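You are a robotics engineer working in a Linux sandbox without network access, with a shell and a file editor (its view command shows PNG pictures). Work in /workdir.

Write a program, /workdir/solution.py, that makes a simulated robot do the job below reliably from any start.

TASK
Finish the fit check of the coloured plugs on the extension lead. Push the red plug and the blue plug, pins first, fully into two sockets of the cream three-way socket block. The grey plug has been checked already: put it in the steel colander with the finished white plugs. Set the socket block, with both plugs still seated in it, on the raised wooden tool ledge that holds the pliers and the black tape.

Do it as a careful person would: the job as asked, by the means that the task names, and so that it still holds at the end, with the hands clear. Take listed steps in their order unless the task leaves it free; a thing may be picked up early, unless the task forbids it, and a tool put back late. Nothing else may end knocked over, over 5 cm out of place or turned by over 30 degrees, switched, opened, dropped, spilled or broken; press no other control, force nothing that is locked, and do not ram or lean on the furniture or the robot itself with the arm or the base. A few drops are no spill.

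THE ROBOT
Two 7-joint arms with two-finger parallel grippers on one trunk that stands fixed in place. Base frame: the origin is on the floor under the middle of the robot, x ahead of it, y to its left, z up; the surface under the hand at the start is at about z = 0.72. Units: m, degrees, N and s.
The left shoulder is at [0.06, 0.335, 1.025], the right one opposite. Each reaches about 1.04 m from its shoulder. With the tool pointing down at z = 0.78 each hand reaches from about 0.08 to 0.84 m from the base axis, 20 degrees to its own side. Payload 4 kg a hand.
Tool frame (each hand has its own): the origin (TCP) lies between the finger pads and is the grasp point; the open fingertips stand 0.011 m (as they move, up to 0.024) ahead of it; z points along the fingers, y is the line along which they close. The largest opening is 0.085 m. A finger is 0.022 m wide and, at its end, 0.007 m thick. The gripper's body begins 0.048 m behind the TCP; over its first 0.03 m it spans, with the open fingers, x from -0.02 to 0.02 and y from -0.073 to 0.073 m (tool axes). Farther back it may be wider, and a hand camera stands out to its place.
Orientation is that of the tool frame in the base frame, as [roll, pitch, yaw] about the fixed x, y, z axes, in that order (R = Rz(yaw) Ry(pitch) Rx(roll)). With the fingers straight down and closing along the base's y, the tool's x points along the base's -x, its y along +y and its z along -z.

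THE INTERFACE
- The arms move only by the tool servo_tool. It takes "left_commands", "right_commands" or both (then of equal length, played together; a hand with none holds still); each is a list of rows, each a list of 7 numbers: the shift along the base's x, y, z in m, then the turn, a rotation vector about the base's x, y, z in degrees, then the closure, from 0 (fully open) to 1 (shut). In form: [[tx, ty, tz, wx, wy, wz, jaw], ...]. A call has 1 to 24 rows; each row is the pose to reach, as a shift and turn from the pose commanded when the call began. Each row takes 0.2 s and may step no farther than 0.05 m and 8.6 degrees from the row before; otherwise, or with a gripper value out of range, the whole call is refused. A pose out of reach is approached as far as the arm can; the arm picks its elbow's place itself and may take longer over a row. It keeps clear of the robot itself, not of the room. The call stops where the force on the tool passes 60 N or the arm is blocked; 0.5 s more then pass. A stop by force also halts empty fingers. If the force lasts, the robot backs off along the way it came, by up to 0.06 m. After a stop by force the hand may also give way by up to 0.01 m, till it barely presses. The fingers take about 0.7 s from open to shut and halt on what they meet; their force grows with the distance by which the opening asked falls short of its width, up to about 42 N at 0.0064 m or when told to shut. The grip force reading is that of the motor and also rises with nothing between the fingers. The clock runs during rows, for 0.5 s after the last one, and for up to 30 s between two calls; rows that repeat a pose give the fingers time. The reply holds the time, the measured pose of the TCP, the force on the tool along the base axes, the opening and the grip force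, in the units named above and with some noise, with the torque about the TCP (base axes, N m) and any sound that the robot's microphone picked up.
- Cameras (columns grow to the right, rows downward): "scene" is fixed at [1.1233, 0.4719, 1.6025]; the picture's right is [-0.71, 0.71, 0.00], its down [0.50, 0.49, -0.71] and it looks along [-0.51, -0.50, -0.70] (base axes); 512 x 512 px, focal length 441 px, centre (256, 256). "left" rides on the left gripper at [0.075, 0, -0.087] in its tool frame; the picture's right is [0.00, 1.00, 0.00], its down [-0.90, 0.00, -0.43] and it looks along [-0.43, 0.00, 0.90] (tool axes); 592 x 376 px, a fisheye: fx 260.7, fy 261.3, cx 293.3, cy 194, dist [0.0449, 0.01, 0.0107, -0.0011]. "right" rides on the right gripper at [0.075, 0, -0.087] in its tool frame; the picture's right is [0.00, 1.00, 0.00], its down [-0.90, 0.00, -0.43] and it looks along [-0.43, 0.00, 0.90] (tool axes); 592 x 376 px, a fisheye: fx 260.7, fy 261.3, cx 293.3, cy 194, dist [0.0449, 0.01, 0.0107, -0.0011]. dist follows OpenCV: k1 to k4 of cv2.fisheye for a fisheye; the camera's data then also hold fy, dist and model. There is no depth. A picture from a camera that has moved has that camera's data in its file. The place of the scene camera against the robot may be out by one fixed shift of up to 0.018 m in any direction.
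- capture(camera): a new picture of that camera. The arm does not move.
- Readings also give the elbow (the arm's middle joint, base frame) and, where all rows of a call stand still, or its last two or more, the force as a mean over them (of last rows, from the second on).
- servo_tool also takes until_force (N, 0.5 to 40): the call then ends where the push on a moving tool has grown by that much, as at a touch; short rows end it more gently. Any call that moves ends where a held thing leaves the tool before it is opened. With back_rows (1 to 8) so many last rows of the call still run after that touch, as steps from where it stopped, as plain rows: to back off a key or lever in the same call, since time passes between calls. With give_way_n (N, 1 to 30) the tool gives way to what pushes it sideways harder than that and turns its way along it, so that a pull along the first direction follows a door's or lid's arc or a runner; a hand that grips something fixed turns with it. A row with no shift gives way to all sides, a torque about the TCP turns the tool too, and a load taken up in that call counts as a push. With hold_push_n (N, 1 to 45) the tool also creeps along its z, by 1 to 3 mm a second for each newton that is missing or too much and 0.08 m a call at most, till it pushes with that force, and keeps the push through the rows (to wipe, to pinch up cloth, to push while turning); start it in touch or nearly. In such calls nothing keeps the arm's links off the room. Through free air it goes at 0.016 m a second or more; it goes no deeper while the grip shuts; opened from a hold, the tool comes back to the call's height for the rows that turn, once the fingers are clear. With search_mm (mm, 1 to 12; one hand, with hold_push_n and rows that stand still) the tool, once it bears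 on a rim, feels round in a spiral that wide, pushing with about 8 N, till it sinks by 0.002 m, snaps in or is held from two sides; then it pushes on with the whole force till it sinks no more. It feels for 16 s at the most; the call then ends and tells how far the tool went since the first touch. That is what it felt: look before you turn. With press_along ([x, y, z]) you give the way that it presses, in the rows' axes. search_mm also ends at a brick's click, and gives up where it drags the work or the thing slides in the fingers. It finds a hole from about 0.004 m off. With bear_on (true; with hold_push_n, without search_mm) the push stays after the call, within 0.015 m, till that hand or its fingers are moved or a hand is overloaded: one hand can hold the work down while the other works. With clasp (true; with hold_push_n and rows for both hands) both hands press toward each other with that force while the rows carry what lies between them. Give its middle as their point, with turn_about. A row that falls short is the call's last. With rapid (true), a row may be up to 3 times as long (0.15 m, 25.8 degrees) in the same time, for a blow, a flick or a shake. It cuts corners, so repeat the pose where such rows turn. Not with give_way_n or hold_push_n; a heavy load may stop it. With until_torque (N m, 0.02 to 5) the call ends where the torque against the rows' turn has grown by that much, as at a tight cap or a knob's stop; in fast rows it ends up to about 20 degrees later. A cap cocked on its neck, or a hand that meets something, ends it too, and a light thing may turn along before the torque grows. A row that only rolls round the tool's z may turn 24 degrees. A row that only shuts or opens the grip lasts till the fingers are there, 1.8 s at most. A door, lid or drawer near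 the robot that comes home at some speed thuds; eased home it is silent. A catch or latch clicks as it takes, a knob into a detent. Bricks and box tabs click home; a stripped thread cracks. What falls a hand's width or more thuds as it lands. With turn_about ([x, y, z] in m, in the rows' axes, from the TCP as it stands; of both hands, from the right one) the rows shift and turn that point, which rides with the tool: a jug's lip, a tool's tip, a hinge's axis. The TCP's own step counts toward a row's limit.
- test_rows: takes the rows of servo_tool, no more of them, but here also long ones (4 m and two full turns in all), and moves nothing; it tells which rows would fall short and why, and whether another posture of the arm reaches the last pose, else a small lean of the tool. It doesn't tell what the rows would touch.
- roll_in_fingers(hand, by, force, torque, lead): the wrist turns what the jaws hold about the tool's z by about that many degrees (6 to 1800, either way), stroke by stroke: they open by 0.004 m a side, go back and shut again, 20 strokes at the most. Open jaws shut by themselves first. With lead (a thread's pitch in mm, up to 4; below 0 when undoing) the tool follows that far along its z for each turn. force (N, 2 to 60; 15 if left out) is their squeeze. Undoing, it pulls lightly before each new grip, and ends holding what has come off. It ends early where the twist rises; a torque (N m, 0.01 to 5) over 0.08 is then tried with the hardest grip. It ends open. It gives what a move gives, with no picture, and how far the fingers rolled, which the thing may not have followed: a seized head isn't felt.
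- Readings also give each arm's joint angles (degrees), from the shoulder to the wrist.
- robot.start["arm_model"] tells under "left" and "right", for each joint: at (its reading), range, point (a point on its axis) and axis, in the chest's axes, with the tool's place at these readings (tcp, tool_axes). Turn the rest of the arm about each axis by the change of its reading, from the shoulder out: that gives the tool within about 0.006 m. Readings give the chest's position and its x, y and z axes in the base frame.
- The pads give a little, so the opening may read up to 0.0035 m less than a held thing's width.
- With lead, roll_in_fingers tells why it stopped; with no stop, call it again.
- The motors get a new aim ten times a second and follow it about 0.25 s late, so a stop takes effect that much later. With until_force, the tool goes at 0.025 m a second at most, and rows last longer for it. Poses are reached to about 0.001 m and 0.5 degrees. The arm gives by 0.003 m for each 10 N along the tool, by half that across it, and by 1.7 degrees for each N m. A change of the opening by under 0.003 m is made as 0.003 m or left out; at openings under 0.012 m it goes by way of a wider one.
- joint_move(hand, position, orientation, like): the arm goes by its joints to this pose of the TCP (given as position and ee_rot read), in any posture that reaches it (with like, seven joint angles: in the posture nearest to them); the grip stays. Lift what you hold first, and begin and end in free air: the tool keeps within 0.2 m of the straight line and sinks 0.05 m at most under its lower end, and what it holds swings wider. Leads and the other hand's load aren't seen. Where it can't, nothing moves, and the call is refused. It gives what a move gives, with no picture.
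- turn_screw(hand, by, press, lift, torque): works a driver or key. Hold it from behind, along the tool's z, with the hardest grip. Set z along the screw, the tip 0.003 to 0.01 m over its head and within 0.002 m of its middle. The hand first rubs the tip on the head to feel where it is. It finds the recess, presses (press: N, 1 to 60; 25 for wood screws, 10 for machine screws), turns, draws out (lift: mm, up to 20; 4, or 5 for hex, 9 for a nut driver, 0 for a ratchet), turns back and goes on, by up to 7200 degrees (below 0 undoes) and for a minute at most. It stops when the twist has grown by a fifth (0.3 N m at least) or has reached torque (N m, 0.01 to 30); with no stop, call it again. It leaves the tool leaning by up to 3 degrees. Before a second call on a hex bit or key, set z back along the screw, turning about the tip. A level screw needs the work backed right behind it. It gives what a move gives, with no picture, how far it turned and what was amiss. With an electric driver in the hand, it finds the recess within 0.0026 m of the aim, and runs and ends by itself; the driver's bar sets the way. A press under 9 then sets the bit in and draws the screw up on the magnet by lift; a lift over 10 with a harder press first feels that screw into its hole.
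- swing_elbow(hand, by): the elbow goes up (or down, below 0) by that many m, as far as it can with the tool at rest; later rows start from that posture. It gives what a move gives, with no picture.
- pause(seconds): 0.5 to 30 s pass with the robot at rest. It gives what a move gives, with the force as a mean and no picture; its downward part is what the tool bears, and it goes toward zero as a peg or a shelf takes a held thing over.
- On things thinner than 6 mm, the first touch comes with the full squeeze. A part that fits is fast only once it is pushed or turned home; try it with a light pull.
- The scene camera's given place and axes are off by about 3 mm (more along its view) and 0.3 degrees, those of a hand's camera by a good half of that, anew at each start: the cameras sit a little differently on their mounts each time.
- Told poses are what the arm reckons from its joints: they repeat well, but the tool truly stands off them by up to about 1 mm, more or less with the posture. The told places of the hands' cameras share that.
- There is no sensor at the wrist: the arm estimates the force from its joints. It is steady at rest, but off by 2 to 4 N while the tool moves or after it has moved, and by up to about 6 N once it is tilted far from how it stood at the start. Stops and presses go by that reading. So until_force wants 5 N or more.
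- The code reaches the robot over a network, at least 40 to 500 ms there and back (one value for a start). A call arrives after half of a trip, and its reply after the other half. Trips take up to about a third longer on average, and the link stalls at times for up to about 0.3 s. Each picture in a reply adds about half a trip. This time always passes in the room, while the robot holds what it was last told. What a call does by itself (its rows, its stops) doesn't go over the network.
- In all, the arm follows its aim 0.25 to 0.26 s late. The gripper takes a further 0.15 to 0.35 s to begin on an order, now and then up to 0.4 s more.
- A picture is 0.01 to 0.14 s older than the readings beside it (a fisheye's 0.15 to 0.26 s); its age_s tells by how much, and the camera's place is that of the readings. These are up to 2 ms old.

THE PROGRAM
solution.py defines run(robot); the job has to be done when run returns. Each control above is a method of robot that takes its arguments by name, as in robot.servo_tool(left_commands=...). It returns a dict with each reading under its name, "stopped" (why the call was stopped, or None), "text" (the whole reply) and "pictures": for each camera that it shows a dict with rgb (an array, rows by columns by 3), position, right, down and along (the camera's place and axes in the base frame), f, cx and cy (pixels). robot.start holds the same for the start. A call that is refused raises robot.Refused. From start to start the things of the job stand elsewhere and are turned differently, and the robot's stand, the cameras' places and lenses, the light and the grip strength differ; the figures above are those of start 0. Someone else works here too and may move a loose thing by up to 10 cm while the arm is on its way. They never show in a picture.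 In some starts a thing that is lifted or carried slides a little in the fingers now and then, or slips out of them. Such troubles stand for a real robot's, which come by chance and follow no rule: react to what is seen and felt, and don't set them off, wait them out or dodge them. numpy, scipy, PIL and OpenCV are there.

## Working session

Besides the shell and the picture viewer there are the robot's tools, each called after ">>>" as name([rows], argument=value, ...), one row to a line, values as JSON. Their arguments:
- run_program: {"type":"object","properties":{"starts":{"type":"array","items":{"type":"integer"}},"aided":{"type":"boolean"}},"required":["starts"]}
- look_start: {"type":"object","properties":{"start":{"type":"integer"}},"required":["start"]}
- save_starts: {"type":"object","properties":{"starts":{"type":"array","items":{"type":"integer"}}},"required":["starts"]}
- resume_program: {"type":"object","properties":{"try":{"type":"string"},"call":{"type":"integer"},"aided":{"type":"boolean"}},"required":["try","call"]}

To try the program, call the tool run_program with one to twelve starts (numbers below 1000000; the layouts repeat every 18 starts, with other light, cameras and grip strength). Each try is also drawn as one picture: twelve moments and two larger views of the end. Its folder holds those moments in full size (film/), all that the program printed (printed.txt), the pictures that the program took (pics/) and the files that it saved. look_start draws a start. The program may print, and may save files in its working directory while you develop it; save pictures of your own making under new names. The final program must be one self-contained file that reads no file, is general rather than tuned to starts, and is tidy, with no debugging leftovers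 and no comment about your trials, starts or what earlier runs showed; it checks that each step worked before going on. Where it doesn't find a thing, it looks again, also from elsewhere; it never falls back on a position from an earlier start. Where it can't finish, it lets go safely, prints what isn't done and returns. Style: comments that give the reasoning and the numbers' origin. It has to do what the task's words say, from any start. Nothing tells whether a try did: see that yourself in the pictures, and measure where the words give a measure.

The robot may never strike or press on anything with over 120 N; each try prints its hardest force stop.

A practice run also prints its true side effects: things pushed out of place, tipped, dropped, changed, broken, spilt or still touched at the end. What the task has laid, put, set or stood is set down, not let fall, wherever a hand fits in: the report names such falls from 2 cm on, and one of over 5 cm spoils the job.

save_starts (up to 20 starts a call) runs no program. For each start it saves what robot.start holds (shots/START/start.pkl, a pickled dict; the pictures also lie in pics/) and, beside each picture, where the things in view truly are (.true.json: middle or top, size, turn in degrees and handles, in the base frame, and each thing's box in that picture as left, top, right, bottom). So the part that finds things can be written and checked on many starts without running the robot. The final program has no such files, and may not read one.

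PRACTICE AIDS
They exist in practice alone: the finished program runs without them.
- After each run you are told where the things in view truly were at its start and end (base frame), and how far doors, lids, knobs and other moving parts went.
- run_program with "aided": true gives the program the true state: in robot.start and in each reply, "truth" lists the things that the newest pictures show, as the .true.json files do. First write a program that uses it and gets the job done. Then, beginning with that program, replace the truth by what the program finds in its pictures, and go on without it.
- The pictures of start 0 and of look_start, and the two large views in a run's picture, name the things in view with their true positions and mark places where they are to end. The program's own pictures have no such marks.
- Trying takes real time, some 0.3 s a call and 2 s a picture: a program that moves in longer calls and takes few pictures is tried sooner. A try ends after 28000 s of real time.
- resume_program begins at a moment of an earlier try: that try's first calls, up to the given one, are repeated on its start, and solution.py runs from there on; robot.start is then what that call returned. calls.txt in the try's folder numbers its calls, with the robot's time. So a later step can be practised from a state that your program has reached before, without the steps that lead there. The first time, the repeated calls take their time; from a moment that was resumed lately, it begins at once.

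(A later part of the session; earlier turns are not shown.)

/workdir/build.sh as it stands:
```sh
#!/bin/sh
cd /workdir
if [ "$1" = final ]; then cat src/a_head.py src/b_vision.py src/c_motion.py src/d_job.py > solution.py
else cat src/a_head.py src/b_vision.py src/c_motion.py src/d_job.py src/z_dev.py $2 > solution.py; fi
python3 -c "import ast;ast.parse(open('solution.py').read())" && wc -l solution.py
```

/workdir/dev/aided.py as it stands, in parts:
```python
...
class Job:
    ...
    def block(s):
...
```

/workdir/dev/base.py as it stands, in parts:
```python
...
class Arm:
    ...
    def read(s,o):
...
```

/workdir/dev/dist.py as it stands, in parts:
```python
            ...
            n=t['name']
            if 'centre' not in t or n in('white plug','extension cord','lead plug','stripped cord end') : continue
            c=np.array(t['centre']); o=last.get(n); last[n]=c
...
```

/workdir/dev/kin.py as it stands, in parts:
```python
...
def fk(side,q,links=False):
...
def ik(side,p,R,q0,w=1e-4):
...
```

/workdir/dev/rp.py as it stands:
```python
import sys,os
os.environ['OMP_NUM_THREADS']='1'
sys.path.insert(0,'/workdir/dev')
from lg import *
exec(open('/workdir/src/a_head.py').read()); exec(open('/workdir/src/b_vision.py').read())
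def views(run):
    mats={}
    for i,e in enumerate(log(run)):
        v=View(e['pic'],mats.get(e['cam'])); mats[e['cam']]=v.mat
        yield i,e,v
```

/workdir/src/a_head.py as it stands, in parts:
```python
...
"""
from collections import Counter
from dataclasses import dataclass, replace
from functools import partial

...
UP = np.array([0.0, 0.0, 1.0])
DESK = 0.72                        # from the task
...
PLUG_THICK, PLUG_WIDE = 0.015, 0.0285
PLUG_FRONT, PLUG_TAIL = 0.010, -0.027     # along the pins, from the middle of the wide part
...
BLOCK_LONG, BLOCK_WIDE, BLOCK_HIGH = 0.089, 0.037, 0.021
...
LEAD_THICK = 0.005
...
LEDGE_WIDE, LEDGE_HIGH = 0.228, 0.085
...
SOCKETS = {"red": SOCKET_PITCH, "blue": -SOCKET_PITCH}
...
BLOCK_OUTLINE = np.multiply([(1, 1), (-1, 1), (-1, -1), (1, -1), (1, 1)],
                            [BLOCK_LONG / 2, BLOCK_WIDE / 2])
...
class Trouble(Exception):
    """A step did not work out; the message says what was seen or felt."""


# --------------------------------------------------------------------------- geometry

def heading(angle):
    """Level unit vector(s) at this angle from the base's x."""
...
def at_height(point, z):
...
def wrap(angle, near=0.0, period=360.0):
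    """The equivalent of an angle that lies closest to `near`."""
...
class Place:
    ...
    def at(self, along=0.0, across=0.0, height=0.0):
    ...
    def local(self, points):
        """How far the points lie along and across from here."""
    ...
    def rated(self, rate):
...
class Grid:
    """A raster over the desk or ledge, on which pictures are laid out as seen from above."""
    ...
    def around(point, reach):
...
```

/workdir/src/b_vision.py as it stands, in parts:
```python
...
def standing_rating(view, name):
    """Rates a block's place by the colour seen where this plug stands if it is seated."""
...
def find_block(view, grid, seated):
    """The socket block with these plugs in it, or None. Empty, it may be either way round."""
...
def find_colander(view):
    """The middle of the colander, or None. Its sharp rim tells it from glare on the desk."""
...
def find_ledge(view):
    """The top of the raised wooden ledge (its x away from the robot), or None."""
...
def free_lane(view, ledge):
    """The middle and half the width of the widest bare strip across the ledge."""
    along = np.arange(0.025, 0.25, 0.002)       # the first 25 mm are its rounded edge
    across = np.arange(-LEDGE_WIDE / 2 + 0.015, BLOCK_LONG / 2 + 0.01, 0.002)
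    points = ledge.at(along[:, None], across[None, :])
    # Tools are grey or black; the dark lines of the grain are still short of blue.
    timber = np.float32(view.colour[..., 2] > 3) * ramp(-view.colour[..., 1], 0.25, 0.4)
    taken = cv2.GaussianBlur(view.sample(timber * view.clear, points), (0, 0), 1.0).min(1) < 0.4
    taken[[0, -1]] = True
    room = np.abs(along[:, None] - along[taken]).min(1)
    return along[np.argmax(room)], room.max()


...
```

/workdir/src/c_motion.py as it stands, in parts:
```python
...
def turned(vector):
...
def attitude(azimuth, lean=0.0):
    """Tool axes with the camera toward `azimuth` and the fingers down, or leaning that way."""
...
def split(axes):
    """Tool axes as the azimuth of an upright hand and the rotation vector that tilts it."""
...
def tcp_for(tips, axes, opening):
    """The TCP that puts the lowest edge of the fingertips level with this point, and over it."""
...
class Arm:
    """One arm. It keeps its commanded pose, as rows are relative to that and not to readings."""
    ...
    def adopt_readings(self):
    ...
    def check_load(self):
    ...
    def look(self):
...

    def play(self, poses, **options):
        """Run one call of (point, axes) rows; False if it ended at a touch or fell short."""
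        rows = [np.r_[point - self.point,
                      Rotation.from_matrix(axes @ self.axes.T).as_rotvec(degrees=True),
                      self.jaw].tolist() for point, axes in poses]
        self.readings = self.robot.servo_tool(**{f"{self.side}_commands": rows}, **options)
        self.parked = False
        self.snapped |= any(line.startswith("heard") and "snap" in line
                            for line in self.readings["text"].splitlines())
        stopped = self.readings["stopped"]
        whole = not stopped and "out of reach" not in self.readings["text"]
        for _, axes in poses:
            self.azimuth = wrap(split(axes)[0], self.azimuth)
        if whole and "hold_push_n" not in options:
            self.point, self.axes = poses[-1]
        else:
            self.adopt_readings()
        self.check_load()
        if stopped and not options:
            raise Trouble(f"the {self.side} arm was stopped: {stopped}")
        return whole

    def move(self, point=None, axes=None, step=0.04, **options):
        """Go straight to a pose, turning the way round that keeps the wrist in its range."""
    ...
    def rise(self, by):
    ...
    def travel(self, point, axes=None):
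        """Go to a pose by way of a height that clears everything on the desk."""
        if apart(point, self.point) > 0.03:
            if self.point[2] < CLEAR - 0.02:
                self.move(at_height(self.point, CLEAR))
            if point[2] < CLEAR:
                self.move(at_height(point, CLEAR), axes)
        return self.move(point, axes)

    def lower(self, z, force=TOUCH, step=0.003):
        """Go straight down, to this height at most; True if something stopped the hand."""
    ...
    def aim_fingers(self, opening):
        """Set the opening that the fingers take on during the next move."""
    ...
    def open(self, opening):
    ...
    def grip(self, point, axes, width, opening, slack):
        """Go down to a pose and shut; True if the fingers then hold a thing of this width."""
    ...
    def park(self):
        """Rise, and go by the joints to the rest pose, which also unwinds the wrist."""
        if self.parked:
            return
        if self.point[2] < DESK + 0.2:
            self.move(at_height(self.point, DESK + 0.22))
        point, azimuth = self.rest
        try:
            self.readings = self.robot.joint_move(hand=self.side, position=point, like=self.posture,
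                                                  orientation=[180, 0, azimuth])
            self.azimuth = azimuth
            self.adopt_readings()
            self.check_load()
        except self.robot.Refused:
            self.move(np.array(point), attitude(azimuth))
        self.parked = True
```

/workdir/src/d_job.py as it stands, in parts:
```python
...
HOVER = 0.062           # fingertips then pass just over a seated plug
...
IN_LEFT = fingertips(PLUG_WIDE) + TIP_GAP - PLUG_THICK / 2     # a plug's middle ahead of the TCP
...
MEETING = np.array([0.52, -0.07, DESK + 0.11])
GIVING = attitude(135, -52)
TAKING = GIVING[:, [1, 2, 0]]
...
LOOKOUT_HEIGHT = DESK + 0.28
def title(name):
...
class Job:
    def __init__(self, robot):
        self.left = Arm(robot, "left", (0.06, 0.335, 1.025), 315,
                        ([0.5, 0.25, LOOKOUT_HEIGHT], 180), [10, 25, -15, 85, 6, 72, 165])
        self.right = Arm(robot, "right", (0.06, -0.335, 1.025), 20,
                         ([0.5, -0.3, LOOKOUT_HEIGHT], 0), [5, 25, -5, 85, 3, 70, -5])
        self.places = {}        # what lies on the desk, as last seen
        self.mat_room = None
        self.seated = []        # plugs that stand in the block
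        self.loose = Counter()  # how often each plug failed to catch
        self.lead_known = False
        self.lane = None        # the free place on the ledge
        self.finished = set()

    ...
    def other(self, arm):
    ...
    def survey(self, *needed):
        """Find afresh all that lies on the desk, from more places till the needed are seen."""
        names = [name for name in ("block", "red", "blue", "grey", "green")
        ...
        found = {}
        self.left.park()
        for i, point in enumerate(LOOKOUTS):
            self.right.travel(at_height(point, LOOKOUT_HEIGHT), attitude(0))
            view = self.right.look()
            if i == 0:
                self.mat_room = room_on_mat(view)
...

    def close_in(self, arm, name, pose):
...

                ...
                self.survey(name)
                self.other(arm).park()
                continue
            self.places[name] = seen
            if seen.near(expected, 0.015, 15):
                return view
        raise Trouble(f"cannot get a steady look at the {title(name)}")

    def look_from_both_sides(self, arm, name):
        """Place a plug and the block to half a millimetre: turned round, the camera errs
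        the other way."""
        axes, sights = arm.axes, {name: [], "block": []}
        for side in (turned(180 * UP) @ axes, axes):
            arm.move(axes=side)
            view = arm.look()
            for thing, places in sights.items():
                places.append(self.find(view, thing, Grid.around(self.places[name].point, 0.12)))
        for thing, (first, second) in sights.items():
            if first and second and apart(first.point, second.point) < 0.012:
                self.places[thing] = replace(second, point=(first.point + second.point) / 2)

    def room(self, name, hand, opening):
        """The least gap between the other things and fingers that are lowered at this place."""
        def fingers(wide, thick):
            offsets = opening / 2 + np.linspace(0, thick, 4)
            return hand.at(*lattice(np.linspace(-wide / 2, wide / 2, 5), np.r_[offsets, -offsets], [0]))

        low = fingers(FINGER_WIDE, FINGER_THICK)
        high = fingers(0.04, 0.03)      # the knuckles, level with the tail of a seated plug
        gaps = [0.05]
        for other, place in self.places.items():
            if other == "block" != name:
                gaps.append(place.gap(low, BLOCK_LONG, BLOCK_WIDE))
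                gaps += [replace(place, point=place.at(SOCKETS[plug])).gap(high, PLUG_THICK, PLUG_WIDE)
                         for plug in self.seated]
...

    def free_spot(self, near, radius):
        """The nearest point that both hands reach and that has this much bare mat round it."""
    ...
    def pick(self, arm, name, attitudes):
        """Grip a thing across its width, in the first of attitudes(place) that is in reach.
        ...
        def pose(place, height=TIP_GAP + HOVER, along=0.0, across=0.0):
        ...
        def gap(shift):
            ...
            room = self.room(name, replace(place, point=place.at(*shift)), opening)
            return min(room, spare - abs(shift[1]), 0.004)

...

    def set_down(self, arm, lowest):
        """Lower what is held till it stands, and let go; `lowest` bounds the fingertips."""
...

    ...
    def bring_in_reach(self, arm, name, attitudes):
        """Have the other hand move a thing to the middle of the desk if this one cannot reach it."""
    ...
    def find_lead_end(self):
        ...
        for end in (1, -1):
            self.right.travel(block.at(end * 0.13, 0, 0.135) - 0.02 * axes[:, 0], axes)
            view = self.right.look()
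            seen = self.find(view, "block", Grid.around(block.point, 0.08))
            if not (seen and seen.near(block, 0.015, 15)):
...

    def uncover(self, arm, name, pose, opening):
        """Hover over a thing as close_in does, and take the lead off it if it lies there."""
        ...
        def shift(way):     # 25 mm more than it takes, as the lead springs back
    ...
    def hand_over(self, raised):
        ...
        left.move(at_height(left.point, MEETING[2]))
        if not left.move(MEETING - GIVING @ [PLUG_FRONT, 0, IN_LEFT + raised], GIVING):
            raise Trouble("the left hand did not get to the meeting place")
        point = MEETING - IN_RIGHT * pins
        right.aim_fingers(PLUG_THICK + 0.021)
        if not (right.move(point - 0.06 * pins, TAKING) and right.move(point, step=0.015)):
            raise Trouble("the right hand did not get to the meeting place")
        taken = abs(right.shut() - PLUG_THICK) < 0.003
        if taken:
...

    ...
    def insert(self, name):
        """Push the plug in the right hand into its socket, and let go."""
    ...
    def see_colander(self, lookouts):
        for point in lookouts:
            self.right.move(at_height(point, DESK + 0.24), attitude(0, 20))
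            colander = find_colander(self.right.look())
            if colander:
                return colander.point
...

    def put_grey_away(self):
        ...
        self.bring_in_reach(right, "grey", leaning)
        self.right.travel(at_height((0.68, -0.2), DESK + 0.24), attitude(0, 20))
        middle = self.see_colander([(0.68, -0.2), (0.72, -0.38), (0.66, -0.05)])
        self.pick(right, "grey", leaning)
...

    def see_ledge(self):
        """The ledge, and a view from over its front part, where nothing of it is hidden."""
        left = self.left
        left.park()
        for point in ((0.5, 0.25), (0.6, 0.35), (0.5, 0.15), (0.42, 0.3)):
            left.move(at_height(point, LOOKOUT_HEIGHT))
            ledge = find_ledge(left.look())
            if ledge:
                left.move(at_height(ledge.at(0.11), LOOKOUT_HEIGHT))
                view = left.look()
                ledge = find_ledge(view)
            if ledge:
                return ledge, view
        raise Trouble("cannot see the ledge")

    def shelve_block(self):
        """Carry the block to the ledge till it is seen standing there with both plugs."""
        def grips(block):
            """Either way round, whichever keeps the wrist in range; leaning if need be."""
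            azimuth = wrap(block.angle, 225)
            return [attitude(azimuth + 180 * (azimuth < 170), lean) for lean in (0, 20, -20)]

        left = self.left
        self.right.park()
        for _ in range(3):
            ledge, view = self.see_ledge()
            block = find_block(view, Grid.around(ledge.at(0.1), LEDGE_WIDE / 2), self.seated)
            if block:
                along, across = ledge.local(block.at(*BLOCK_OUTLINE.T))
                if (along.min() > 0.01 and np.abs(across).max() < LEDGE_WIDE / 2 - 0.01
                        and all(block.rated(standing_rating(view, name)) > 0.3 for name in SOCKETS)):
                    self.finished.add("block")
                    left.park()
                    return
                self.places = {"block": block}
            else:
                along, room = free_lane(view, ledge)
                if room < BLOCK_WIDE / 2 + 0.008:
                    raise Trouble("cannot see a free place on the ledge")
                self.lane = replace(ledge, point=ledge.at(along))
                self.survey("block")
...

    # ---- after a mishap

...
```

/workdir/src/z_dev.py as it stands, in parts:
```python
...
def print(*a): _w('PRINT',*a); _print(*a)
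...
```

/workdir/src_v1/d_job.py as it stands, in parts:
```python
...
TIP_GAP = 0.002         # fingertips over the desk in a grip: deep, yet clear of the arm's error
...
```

```bash
cd /workdir && sed -i "s/'stripped cord end')/'stripped cord end','brass pin')/" dev/dist.py && python3 dev/dist.py 0 | cut -c1-160 | head -40; grep -n "out of reach" runs/015_start56/log.txt runs/016_start67/log.txt runs/016_start74/log.txt runs/011_start52/log.txt | cut -c1-270; ls runs/016_start74; cat runs/016_start74/calls.txt | head -3
```

```text
runs/015_start56/log.txt:31:22 48.1 R travel<find_lead_end<seat_plug [0.6972, 0.0046, 0.8693] w 0.085 f -0.4 [28, 78, -14, 1, 13, 101, 60] right hand out of reach, approached as far as the arm can: row 4 (row 4: joint 4 at its end (1 is at the shoulder); short by 0.028 
runs/015_start56/log.txt:32:23 49.3 R travel<find_lead_end<seat_plug [0.6995, 0.0035, 0.8675] w 0.085 f -1.6 [27, 78, -13, 1, 13, 101, 60] right hand out of reach, approached as far as the arm can: row 1 (row 1: joint 4 at its end (1 is at the shoulder); short by 0.028 
runs/016_start67/log.txt:163:112 186.5 L grip<pick<shelve_block [0.5229, -0.1918, 0.7764] w 0.0553 f -0.7 [52, 67, 13, 42, -14, 69, 34] left hand out of reach, approached as far as the arm can: row 3 (row 3: the arm would meet the other arm; short by 0.005 m and 3.0 deg
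runs/016_start74/log.txt:31:22 46.5 R travel<find_lead_end<seat_plug [0.6986, 0.0036, 0.8699] w 0.0852 f -0.7 [27, 76, -15, 4, 15, 99, 60] right hand out of reach, approached as far as the arm can: row 4 (row 4: joint 4 at its end (1 is at the shoulder); short by 0.023 
runs/016_start74/log.txt:32:23 47.5 R travel<find_lead_end<seat_plug [0.7006, 0.003, 0.8678] w 0.0852 f -0.9 [27, 78, -15, 2, 15, 100, 60] right hand out of reach, approached as far as the arm can: row 1 (row 1: joint 4 at its end (1 is at the shoulder); short by 0.025 
runs/011_start52/log.txt:124:90 146.2 R travel<lead_end<shelve_block [0.7048, -0.0581, 0.9371] w 0.04 f 2.0 [23, 72, 0, 2, 0, 106, 21] right hand out of reach, approached as far as the arm can: row 6 (row 6: joint 4 at its end (1 is at the shoulder); short by 0.01 m and
runs/011_start52/log.txt:125:91 147.8 R travel<lead_end<shelve_block [0.7061, -0.0563, 0.9353] w 0.04 f -1.1 [23, 72, 1, 2, 0, 106, 21] right hand out of reach, approached as far as the arm can: row 1 (row 1: joint 4 at its end (1 is at the shoulder); short by 0.037 m a
runs/011_start52/log.txt:178:124 213.5 R travel<lead_end<shelve_block [0.7053, -0.0584, 0.9372] w 0.04 f 0.5 [23, 72, -9, 1, 9, 107, 19] right hand out of reach, approached as far as the arm can: row 6 (row 6: joint 4 at its end (1 is at the shoulder); short by 0.012 m 
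runs/011_start52/log.txt:179:125 214.6 R travel<lead_end<shelve_block [0.7065, -0.056, 0.9358] w 0.04 f 1.0 [23, 72, -9, 1, 9, 106, 20] right hand out of reach, approached as far as the arm can: row 1 (row 1: joint 4 at its end (1 is at the shoulder); short by 0.032 m a
calls.txt
film
film.png
log.pkl
log.txt
pics
printed.txt
solution.py
1 1.7 s joint_move
2 9.9 s joint_move
3 11.3 s servo_toolTraceback (most recent call last):
  File "/workdir/dev/dist.py", line 6, in <module>
    for t in e['truth']:
             ~^^^^^^^^^
TypeError: tuple indices must be integers or slices, not str
```

```bash
cd /workdir && python3 dev/dist.py 01 | cut -c1-160 | head -20; cp -r src src_v2 && python3 - <<'E'
def sub(p,pairs):
    s=open(p).read()
    for a,b in pairs:
        assert s.count(a)==1,(p,a,s.count(a))
        s=s.replace(a,b)
    open(p,'w').write(s)
sub('src/a_head.py',[
("from collections import Counter\n","from collections import Counter\nfrom contextlib import suppress\n"),
('''    """A step did not work out; the message says what was seen or felt."""
''','''    """A step did not work out; the message says what was seen or felt."""


class OutOfReach(Trouble):
    """An arm fell short of a pose."""
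''')])
sub('src/c_motion.py',[
('''    def play(self, poses, **options):
        """Run one call of (point, axes) rows; False if it ended at a touch or fell short."""
''','''    def look_from(self, point, axes):
        """A view from this pose, or from as near to it as the arm gets."""
        with suppress(OutOfReach):
            self.travel(point, axes)
        return self.look()

    def play(self, poses, **options):
        """Run one call of (point, axes) rows; False if it ended at a touch."""
'''),
('''        stopped = self.readings["stopped"]
        whole = not stopped and "out of reach" not in self.readings["text"]
        for _, axes in poses:
            self.azimuth = wrap(split(axes)[0], self.azimuth)
        if whole and "hold_push_n" not in options:
            self.point, self.axes = poses[-1]
        else:
            self.adopt_readings()
        self.check_load()
        if stopped and not options:
            raise Trouble(f"the {self.side} arm was stopped: {stopped}")
        return whole
''','''        stopped, short = self.readings["stopped"], "out of reach" in self.readings["text"]
        for _, axes in poses:
            self.azimuth = wrap(split(axes)[0], self.azimuth)
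        if stopped or short or "hold_push_n" in options:
            self.adopt_readings()
        else:
            self.point, self.axes = poses[-1]
        self.check_load()
        if stopped and not options:
            raise Trouble(f"the {self.side} arm was stopped: {stopped}")
        if short:
            raise OutOfReach(f"the {self.side} arm fell short of {np.round(poses[-1][0], 3)}")
        return not stopped
'''),
("        return self.move(point, axes)\n\n    def lower","        self.move(point, axes)\n\n    def lower"),
('''        if self.point[2] < DESK + 0.2:
            self.move(at_height(self.point, DESK + 0.22))
''','''        if self.point[2] < DESK + 0.2:
            with suppress(OutOfReach):
                self.move(at_height(self.point, DESK + 0.22))
'''),
])
sub('src/d_job.py',[
('''        self.left = Arm(robot, "left", (0.06, 0.335, 1.025), 315,
                        ([0.5, 0.25, LOOKOUT_HEIGHT], 180), [10, 25, -15, 85, 6, 72, 165])
        self.right = Arm(robot, "right", (0.06, -0.335, 1.025), 20,
                         ([0.5, -0.3, LOOKOUT_HEIGHT], 0), [5, 25, -5, 85, 3, 70, -5])
''','''        # Each arm rests far out on its own side, so that the other can reach across the desk.
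        self.left = Arm(robot, "left", (0.06, 0.335, 1.025), 315,
                        ([0.45, 0.42, LOOKOUT_HEIGHT], 225), [-12, 15, 0, 97, 0, 68, 145])
        self.right = Arm(robot, "right", (0.06, -0.335, 1.025), 20,
                         ([0.42, -0.48, LOOKOUT_HEIGHT], 0), [22, 15, 0, 97, 0, 68, 22])
'''),
('''        self.lane = None        # the free place on the ledge
''','''        self.ledge = None
'''),
('''            self.right.travel(at_height(point, LOOKOUT_HEIGHT), attitude(0))
            view = self.right.look()
''','''            view = self.right.look_from(at_height(point, LOOKOUT_HEIGHT), attitude(0))
'''),
('''            self.right.travel(block.at(end * 0.13, 0, 0.135) - 0.02 * axes[:, 0], axes)
            view = self.right.look()
''','''            view = self.right.look_from(block.at(end * 0.13, 0, 0.135) - 0.02 * axes[:, 0], axes)
'''),
('''        if not left.move(MEETING - GIVING @ [PLUG_FRONT, 0, IN_LEFT + raised], GIVING):
            raise Trouble("the left hand did not get to the meeting place")
''','''        left.move(MEETING - GIVING @ [PLUG_FRONT, 0, IN_LEFT + raised], GIVING)
'''),
('''        if not (right.move(point - 0.06 * pins, TAKING) and right.move(point, step=0.015)):
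            raise Trouble("the right hand did not get to the meeting place")
''','''        right.move(point - 0.06 * pins, TAKING)
        right.move(point, step=0.015)
'''),
('''            self.right.move(at_height(point, DESK + 0.24), attitude(0, 20))
            colander = find_colander(self.right.look())
''','''            view = self.right.look_from(at_height(point, DESK + 0.24), attitude(0, 20))
            colander = find_colander(view)
'''),
('''        self.right.travel(at_height((0.68, -0.2), DESK + 0.24), attitude(0, 20))
''',''),
])
E
cat > /tmp/k.py <<'E'
import sys; sys.path.insert(0,'/workdir/dev')
from kin import *
exec(open('/workdir/src/a_head.py').read()); exec(open('/workdir/src/c_motion.py').read())
for side,p,az,q0 in (('left',(0.45,0.42,1.0),225,[-12,15,0,97,0,68,145]),('left',(0.5,0.25,1.0),180,[10,25,-15,85,6,72,165]),('right',(0.42,-0.48,1.0),0,[-19,15,0,97,0,68,22]),('right',(0.5,-0.3,1.0),0,[5,25,-5,85,3,70,-5])):
    q,e=ik(side,np.array(p),attitude(az),np.array(q0,float)); print(side,p,np.round(q),e, np.round(fk(side,q,True)[2][3],2))
E
python3 /tmp/k.py
```

```text
011_start38 4 close_in<clear_block<seat red plug [0.55  0.075 0.727] [0.507 0.088 0.727] -112.0 90
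011_start38 4 close_in<clear_block<seat plug cover [0.733 0.12  0.731] [0.716 0.115 0.731] 69.0 0
011_start38 4 close_in<clear_block<seat cover screw [0.737 0.117 0.727] [0.72  0.114 0.727] 69.0 0
011_start38 7 close_in<clear_block<seat plug cover [0.716 0.115 0.731] [0.688 0.103 0.731] 92.0 0
011_start38 7 close_in<clear_block<seat cover screw [0.72  0.114 0.727] [0.693 0.104 0.727] 92.0 0
011_start38 19 close_in<enter_socket<insert plug cover [0.685 0.102 0.731] [0.612 0.071 0.731] 73.0 0
011_start38 19 close_in<enter_socket<insert cover screw [0.69  0.102 0.727] [0.616 0.07  0.727] 73.0 0
016_start80 21 survey<bring_in_reach<shelve_b three-way socket block [ 0.605 -0.15   0.73 ] [ 0.539 -0.101  0.73 ] 146.0 0
left (0.45, 0.42, 1.0) [-13.  15.  -0.  98.   0.  67. 148.] 3.4151144476057905e-06 [0.17 0.36 1.43]
left (0.5, 0.25, 1.0) [  2.  22. -11.  89.   4.  70. 166.] 7.348706566308498e-06 [0.21 0.33 1.42]
right (0.42, -0.48, 1.0) [-22.  14.   2.  99.  -0.  67.  23.] 3.565808096908378e-06 [ 0.15 -0.37  1.43]
right (0.5, -0.3, 1.0) [ 1. 21. -3. 90.  1. 70. -5.] 5.9748435222449095e-06 [ 0.21 -0.33  1.42]
```

```bash
cd /workdir && cat > dev/sub.py <<'E'
def sub(p,pairs):
    p='/workdir/src/'+p
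    s=open(p).read()
    for a,b in pairs:
        if isinstance(a,tuple):
            assert s.count(a[0])==1,(p,a[0],s.count(a[0]))
            i=s.index(a[0]); j=s.index(a[1],i) if a[1] else len(s); s=s[:i]+b+s[j:]
        else:
            assert s.count(a)==1,(p,a,s.count(a))
            s=s.replace(a,b)
    open(p,'w').write(s)
E
python3 - <<'E'
exec(open('/workdir/dev/sub.py').read())
sub('d_job.py',[
("[-12, 15, 0, 97, 0, 68, 145]","[-13, 15, 0, 98, 0, 67, 148]"),
("[22, 15, 0, 97, 0, 68, 22]","[-22, 14, 0, 99, 0, 67, 22]"),
(("    def look_from_both_sides(self","    def room("),""),
(("        self.other(arm).park()\n        for attempt in range(4):","    def set_down("),'''        self.other(arm).park()
        for attempt in range(5):
            self.uncover(arm, name, pose, opening)
            usable = [shift for shift in sorted(shifts, key=gap, reverse=True) if gap(shift) >= 0]
            if name != "block" and (attempt == 2 or not usable):
                self.drag_clear(arm, name)
                continue
            usable = usable or shifts
            point, axes = pose(self.places[name], TIP_GAP, *usable[attempt % len(usable)])
            # When nothing else helps, the lead is gripped along with the block.
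            slack = LEAD_THICK if name == "block" and attempt > 2 else 0.0025
            if arm.grip(point, axes, width, opening, slack):
                if name != "block":
                    del self.places[name]
                return arm.point[2] - point[2]
            arm.rise(HOVER)
        raise Trouble(f"the fingers find no clean grip on the {title(name)}")

    def drag_clear(self, arm, name):
        """Slide a hemmed-in plug onto bare mat under the fingertips, which grip it better
        than the mat does."""
        plug = self.places[name]
        spot, axes = self.free_spot(plug.point, 0.035), attitude(arm.azimuth)
        point = tcp_for(plug.at(-0.005, 0, PLUG_THICK), axes, 0)
        arm.aim_fingers(0.006)
        arm.move(point + 0.02 * UP, axes)
        if arm.lower(point[2] - 0.01):
            arm.rise(-0.002)        # the arm's give makes 7 N of that
            arm.move(arm.point + spot - plug.point, step=0.012)
            plug.point = spot
        arm.rise(HOVER)

'''),
("            return min(room, spare - abs(shift[1]), 0.004)","            return min(room - 0.002, spare - abs(shift[1]), 0.004)"),
(("    def see_ledge(self):","    # ---- after a mishap"),'''    def see_ledge(self):
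        """Find the ledge, which stays put, and look down on its front part."""
        self.right.park()
        for point in ((0.5, 0.25), (0.58, 0.35), (0.5, 0.15), (0.42, 0.3)):
            if self.ledge is None:
                view = self.left.look_from(at_height(point, LOOKOUT_HEIGHT), attitude(180))
                self.ledge = find_ledge(view)
        if self.ledge is None:
            raise Trouble("cannot see the ledge")
        return self.left.look_from(at_height(self.ledge.at(0.11), LOOKOUT_HEIGHT), attitude(180))

    def stands_well(self, view, block):
        """Whether the block is wholly on the ledge, with both plugs in it."""
        along, across = self.ledge.local(block.at(*BLOCK_OUTLINE.T))
        return (along.min() > 0.01 and np.abs(across).max() < LEDGE_WIDE / 2 - 0.01
                and all(block.rated(standing_rating(view, name)) > 0.3 for name in SOCKETS))

    def shelve_block(self):
        """Carry the block to the ledge till it is seen standing there with both plugs."""
        def grips(block):
            """Either way round, whichever keeps the wrist in range; leaning if need be."""
            azimuth = wrap(block.angle, 225)
            return [attitude(azimuth + 180 * (azimuth < 170), lean) for lean in (0, 20, -20)]

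        left, lane = self.left, None
        for _ in range(3):
            view = self.see_ledge()
            block = find_block(view, Grid.around(self.ledge.at(0.1), LEDGE_WIDE / 2), self.seated)
            if block and self.stands_well(view, block):
                self.finished.add("block")
                left.park()
                return
            if block:
                self.places = {"block": block}
                lane = lane or replace(self.ledge, point=self.ledge.at(self.ledge.local(block.point)[0]))
            else:
                lane = free_lane(view, self.ledge)
                self.survey("block")
                self.bring_in_reach(left, "block", grips)
            self.pick(left, "block", grips)
            self.carry_block(lane)
        raise Trouble("the socket block does not stand well on the ledge")

    def carry_block(self, lane):
        """The block lands with its lead end still over the ledge's near side, so that the
        lead hangs clear of it, and is then slid to the middle with the lead trailing."""
        left = self.left
        axes = turned((lane.angle - 90 - self.places["block"].angle) * UP) @ left.axes

        def over(across, height):
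            return tcp_for(lane.at(0, across, TIP_GAP + height), axes, BLOCK_WIDE)

        left.rise(0.03)
        left.move(over(-LEDGE_WIDE / 2 - 0.08, 0.025), axes, step=0.03)
        left.move(over(-LEDGE_WIDE / 2 + 0.033, 0.025), step=0.03)
        if not left.lower(over(0, -0.012)[2]):
            self.ledge = None
            raise Trouble("the ledge is not where it was seen")
        left.move(at_height(over(-0.01, 0), left.point[2] + 0.0005), step=0.012)
        self.set_down(left, lane.point[2] - 0.012)
        left.rise(HOVER)

'''),
])
sub('b_vision.py',[
('''    """The middle and half the width of the widest bare strip across the ledge."""''','''    """The middle of the widest bare strip across the ledge."""'''),
('''    return along[np.argmax(room)], room.max()
''','''    if room.max() < BLOCK_WIDE / 2 + 0.008:
        raise Trouble("cannot see a free place on the ledge")
    return replace(ledge, point=ledge.at(along[np.argmax(room)]))
'''),
])
E
sed -i 's/Grid.around(np.array(t\[.centre.\]),0.14,0.003)/Grid.around(at_height(t["centre"],DESK if t["centre"][2]<0.8 or name!="block" else DESK+LEDGE_HIGH),0.14)/' dev/t5.py
./build.sh dev; python3 dev/t5.py block '016*'
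```

```text
1271 solution.py
block 109 good 105 min score [1.16, 1.16, 1.16, 1.24, 1.25, 1.29, 1.3, 1.34] time 1.3326605504587155
   ('016_start61', 19, 'block', 'see_ledge<shelve_block', "['red', 'blue']", 1.0, np.float64(7.9), True, 1.69)
   ('016_start74', 7, 'block', 'look_from_both_sides<pic', '[]', None, None, True, 0.16)
   ('016_start74', 14, 'block', 'look_from_both_sides<pic', "['blue']", None, None, True, 0.29)
   ('016_start74', 19, 'block', 'look_from_both_sides<pic', "['blue']", None, None, True, 0.29)
```

>>> run_program(starts=[92,77,81,98], aided=true)

```text
start 92: the program ran to its end; ended at 361 s after 200 calls; force stops 0; side effects: none; picture: runs/017_start92/film.png
truly, at the start (base frame, m): red plug middle [0.55, 0.075, 0.727], turned -90.0 degrees; three-way socket block middle [0.594, 0.026, 0.73], turned -92.0 degrees; blue plug middle [0.55, -0.025, 0.727], turned -90.0 degrees; grey plug middle [0.6, -0.25, 0.727], turned -90.0 degrees; steel colander middle [0.825, -0.144, 0.763], turned -117.0 degrees; tool ledge top [0.65, 0.325, 0.805], turned -90.0 degrees; pliers handle middle [0.647, 0.294, 0.81], turned to 0.0 degrees (shut 0.0, open 36.0); steel pliers middle [0.652, 0.282, 0.809], turned -90.0 degrees; extension cord middle [0.538, 0.096, 0.698]; black screwdriver middle [0.666, 0.37, 0.814], turned 95.0 degrees; insulating tape roll middle [0.714, 0.321, 0.814], turned -70.0 degrees; glass cup middle [0.766, 0.289, 0.839], turned -90.0 degrees
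truly, at the end (base frame, m): red plug middle [0.559, 0.294, 0.836], turned 0.0 degrees; three-way socket block middle [0.559, 0.322, 0.815], turned 0.0 degrees; blue plug middle [0.558, 0.35, 0.836], turned 0.0 degrees; grey plug middle [0.81, -0.142, 0.741], turned -94.0 degrees; steel colander middle [0.825, -0.144, 0.763], turned -117.0 degrees; tool ledge top [0.65, 0.325, 0.805], turned -90.0 degrees; pliers handle middle [0.647, 0.294, 0.81], turned to 0.0 degrees (shut 0.0, open 36.0); black screwdriver middle [0.666, 0.37, 0.814], turned 95.0 degrees; steel pliers middle [0.652, 0.282, 0.809], turned -90.0 degrees; green plug middle [0.58, -0.4, 0.727], turned -90.0 degrees; insulating tape roll middle [0.714, 0.321, 0.814], turned -70.0 degrees; glass cup middle [0.766, 0.289, 0.839], turned -90.0 degrees; orange tester screwdriver middle [0.71, -0.434, 0.726], turned 0.0 degrees; extension cord middle [0.551, 0.139, 0.728]
truly, parts that move: pliers handle turns from 0 (shut) to 36 (open) degrees: 0 at the start, 0 to 0 on the way, 0 at the end; right box flap turns from 0 (shut) to 212 (open) degrees: 212 at the start, 212 to 212 on the way, 212 at the end; left box flap turns from 0 (shut) to 204 (open) degrees: 204 at the start, 204 to 204 on the way, 204 at the end
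trying to seat the red and blue plugs: the fingers find no clean grip on the red plug
trying to put the grey plug in the colander: the grey plug is out of the left hand's reach
all done

start 77: the program ran to its end; ended at 222 s after 121 calls; force stops 0; side effects: none; picture: runs/017_start77/film.png
truly, at the start (base frame, m): red plug middle [0.55, 0.025, 0.727], turned -90.0 degrees; three-way socket block middle [0.571, -0.177, 0.73], turned -65.0 degrees; blue plug middle [0.55, -0.075, 0.727], turned -90.0 degrees; grey plug middle [0.6, -0.3, 0.727], turned -90.0 degrees; steel colander middle [0.825, -0.194, 0.763], turned -117.0 degrees; tool ledge top [0.65, 0.275, 0.805], turned -90.0 degrees; pliers handle middle [0.647, 0.244, 0.81], turned to 0.0 degrees (shut 0.0, open 36.0); steel pliers middle [0.652, 0.232, 0.809], turned -90.0 degrees; insulating tape roll middle [0.714, 0.271, 0.814], turned -70.0 degrees; black screwdriver middle [0.666, 0.32, 0.814], turned 95.0 degrees; glass cup middle [0.766, 0.239, 0.839], turned -90.0 degrees; plug cover middle [0.733, 0.07, 0.731], turned 48.0 degrees; extension cord middle [0.494, 0.008, 0.679]; lead plug middle [0.733, 0.07, 0.724], turned 48.0 degrees; white plug middle [0.787, 0.07, 0.761], turned 172.0 degrees; green plug middle [0.58, -0.45, 0.727], turned -90.0 degrees
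truly, at the end (base frame, m): red plug middle [0.556, 0.249, 0.836], turned 0.0 degrees; three-way socket block middle [0.556, 0.277, 0.815], turned 0.0 degrees; blue plug middle [0.556, 0.305, 0.836], turned 0.0 degrees; grey plug middle [0.81, -0.196, 0.744], turned -96.0 degrees; steel colander middle [0.825, -0.194, 0.763], turned -117.0 degrees; tool ledge top [0.65, 0.275, 0.805], turned -90.0 degrees; black screwdriver middle [0.666, 0.32, 0.814], turned 95.0 degrees; green plug middle [0.58, -0.45, 0.727], turned -90.0 degrees; pliers handle middle [0.647, 0.244, 0.81], turned to 0.0 degrees (shut 0.0, open 36.0); steel pliers middle [0.652, 0.232, 0.809], turned -90.0 degrees; insulating tape roll middle [0.714, 0.271, 0.814], turned -70.0 degrees; orange tester screwdriver middle [0.71, -0.484, 0.726], turned 0.0 degrees; glass cup middle [0.766, 0.239, 0.839], turned -90.0 degrees
truly, parts that move: pliers handle turns from 0 (shut) to 36 (open) degrees: 0 at the start, 0 to 0 on the way, 0 at the end; right box flap turns from 0 (shut) to 212 (open) degrees: 212 at the start, 212 to 212 on the way, 212 at the end; left box flap turns from 0 (shut) to 204 (open) degrees: 204 at the start, 204 to 204 on the way, 204 at the end
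all done

start 81: the program ran to its end; ended at 242 s after 125 calls; force stops 0; side effects: none; picture: runs/017_start81/film.png
truly, at the start (base frame, m): red plug middle [0.45, 0.025, 0.727], turned -90.0 degrees; three-way socket block middle [0.488, -0.199, 0.73], turned -177.0 degrees; blue plug middle [0.45, -0.075, 0.727], turned -90.0 degrees; grey plug middle [0.5, -0.3, 0.727], turned -90.0 degrees; steel colander middle [0.725, -0.194, 0.763], turned -117.0 degrees; tool ledge top [0.55, 0.275, 0.805], turned -90.0 degrees; steel pliers middle [0.552, 0.232, 0.809], turned -90.0 degrees; pliers handle middle [0.547, 0.244, 0.81], turned to 0.0 degrees (shut 0.0, open 36.0); glass cup middle [0.666, 0.239, 0.839], turned -90.0 degrees; insulating tape roll middle [0.614, 0.271, 0.814], turned -70.0 degrees; white plug middle [0.687, 0.07, 0.761], turned 172.0 degrees; plug cover middle [0.633, 0.07, 0.731], turned 48.0 degrees; lead plug middle [0.633, 0.07, 0.724], turned 48.0 degrees; white plug middle [0.689, 0.026, 0.746], turned 1.0 degrees; left box flap middle [0.747, 0.149, 0.79], turned to 204.0 degrees (shut 0.0, open 204.0); black screwdriver middle [0.566, 0.32, 0.814], turned 95.0 degrees
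truly, at the end (base frame, m): red plug middle [0.451, 0.242, 0.836], turned -4.0 degrees; three-way socket block middle [0.453, 0.27, 0.815], turned -4.0 degrees; blue plug middle [0.454, 0.298, 0.836], turned -4.0 degrees; grey plug middle [0.713, -0.196, 0.742], turned -95.0 degrees; steel colander middle [0.725, -0.194, 0.763], turned -117.0 degrees; tool ledge top [0.55, 0.275, 0.805], turned -90.0 degrees; black screwdriver middle [0.566, 0.32, 0.814], turned 95.0 degrees; pliers handle middle [0.547, 0.244, 0.81], turned to 0.0 degrees (shut 0.0, open 36.0); green plug middle [0.48, -0.45, 0.727], turned -90.0 degrees; steel pliers middle [0.552, 0.232, 0.809], turned -90.0 degrees; insulating tape roll middle [0.614, 0.271, 0.814], turned -70.0 degrees; glass cup middle [0.666, 0.239, 0.839], turned -90.0 degrees; orange tester screwdriver middle [0.61, -0.484, 0.726], turned 0.0 degrees; white plug middle [0.697, -0.25, 0.737], turned 85.0 degrees; extension cord middle [0.409, 0.11, 0.685]
truly, parts that move: pliers handle turns from 0 (shut) to 36 (open) degrees: 0 at the start, 0 to 0 on the way, 0 at the end; left box flap turns from 0 (shut) to 204 (open) degrees: 204 at the start, 204 to 204 on the way, 204 at the end; right box flap turns from 0 (shut) to 212 (open) degrees: 212 at the start, 212 to 212 on the way, 212 at the end
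all done

start 98: the program ran to its end; ended at 267 s after 140 calls; force stops 0; side effects: none; picture: runs/017_start98/film.png
truly, at the start (base frame, m): red plug middle [0.55, 0.025, 0.727], turned -90.0 degrees; three-way socket block middle [0.603, -0.152, 0.73], turned 149.0 degrees; blue plug middle [0.55, -0.075, 0.727], turned -90.0 degrees; grey plug middle [0.6, -0.3, 0.727], turned -90.0 degrees; steel colander middle [0.825, -0.194, 0.763], turned -117.0 degrees; tool ledge top [0.65, 0.275, 0.805], turned -90.0 degrees; pliers handle middle [0.647, 0.244, 0.81], turned to 0.0 degrees (shut 0.0, open 36.0); steel pliers middle [0.652, 0.232, 0.809], turned -90.0 degrees; insulating tape roll middle [0.714, 0.271, 0.814], turned -70.0 degrees; green plug middle [0.58, -0.45, 0.727], turned -90.0 degrees; black screwdriver middle [0.666, 0.32, 0.814], turned 95.0 degrees; extension cord middle [0.519, 0.104, 0.672]; glass cup middle [0.766, 0.239, 0.839], turned -90.0 degrees
truly, at the end (base frame, m): red plug middle [0.551, 0.244, 0.836], turned -1.0 degrees; three-way socket block middle [0.552, 0.272, 0.815], turned -1.0 degrees; blue plug middle [0.552, 0.3, 0.836], turned -1.0 degrees; grey plug middle [0.808, -0.195, 0.743], turned -96.0 degrees; steel colander middle [0.825, -0.194, 0.763], turned -117.0 degrees; tool ledge top [0.65, 0.275, 0.805], turned -90.0 degrees; black screwdriver middle [0.666, 0.32, 0.814], turned 95.0 degrees; green plug middle [0.58, -0.45, 0.727], turned -90.0 degrees; pliers handle middle [0.647, 0.244, 0.81], turned to 0.0 degrees (shut 0.0, open 36.0); steel pliers middle [0.652, 0.232, 0.809], turned -90.0 degrees; insulating tape roll middle [0.714, 0.271, 0.814], turned -70.0 degrees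; orange tester screwdriver middle [0.71, -0.484, 0.726], turned 0.0 degrees; glass cup middle [0.766, 0.239, 0.839], turned -90.0 degrees; extension cord middle [0.508, 0.138, 0.683]
truly, parts that move: pliers handle turns from 0 (shut) to 36 (open) degrees: 0 at the start, 0 to 0 on the way, 0 at the end; right box flap turns from 0 (shut) to 212 (open) degrees: 212 at the start, 212 to 212 on the way, 212 at the end; left box flap turns from 0 (shut) to 204 (open) degrees: 204 at the start, 204 to 204 on the way, 204 at the end
all done
```

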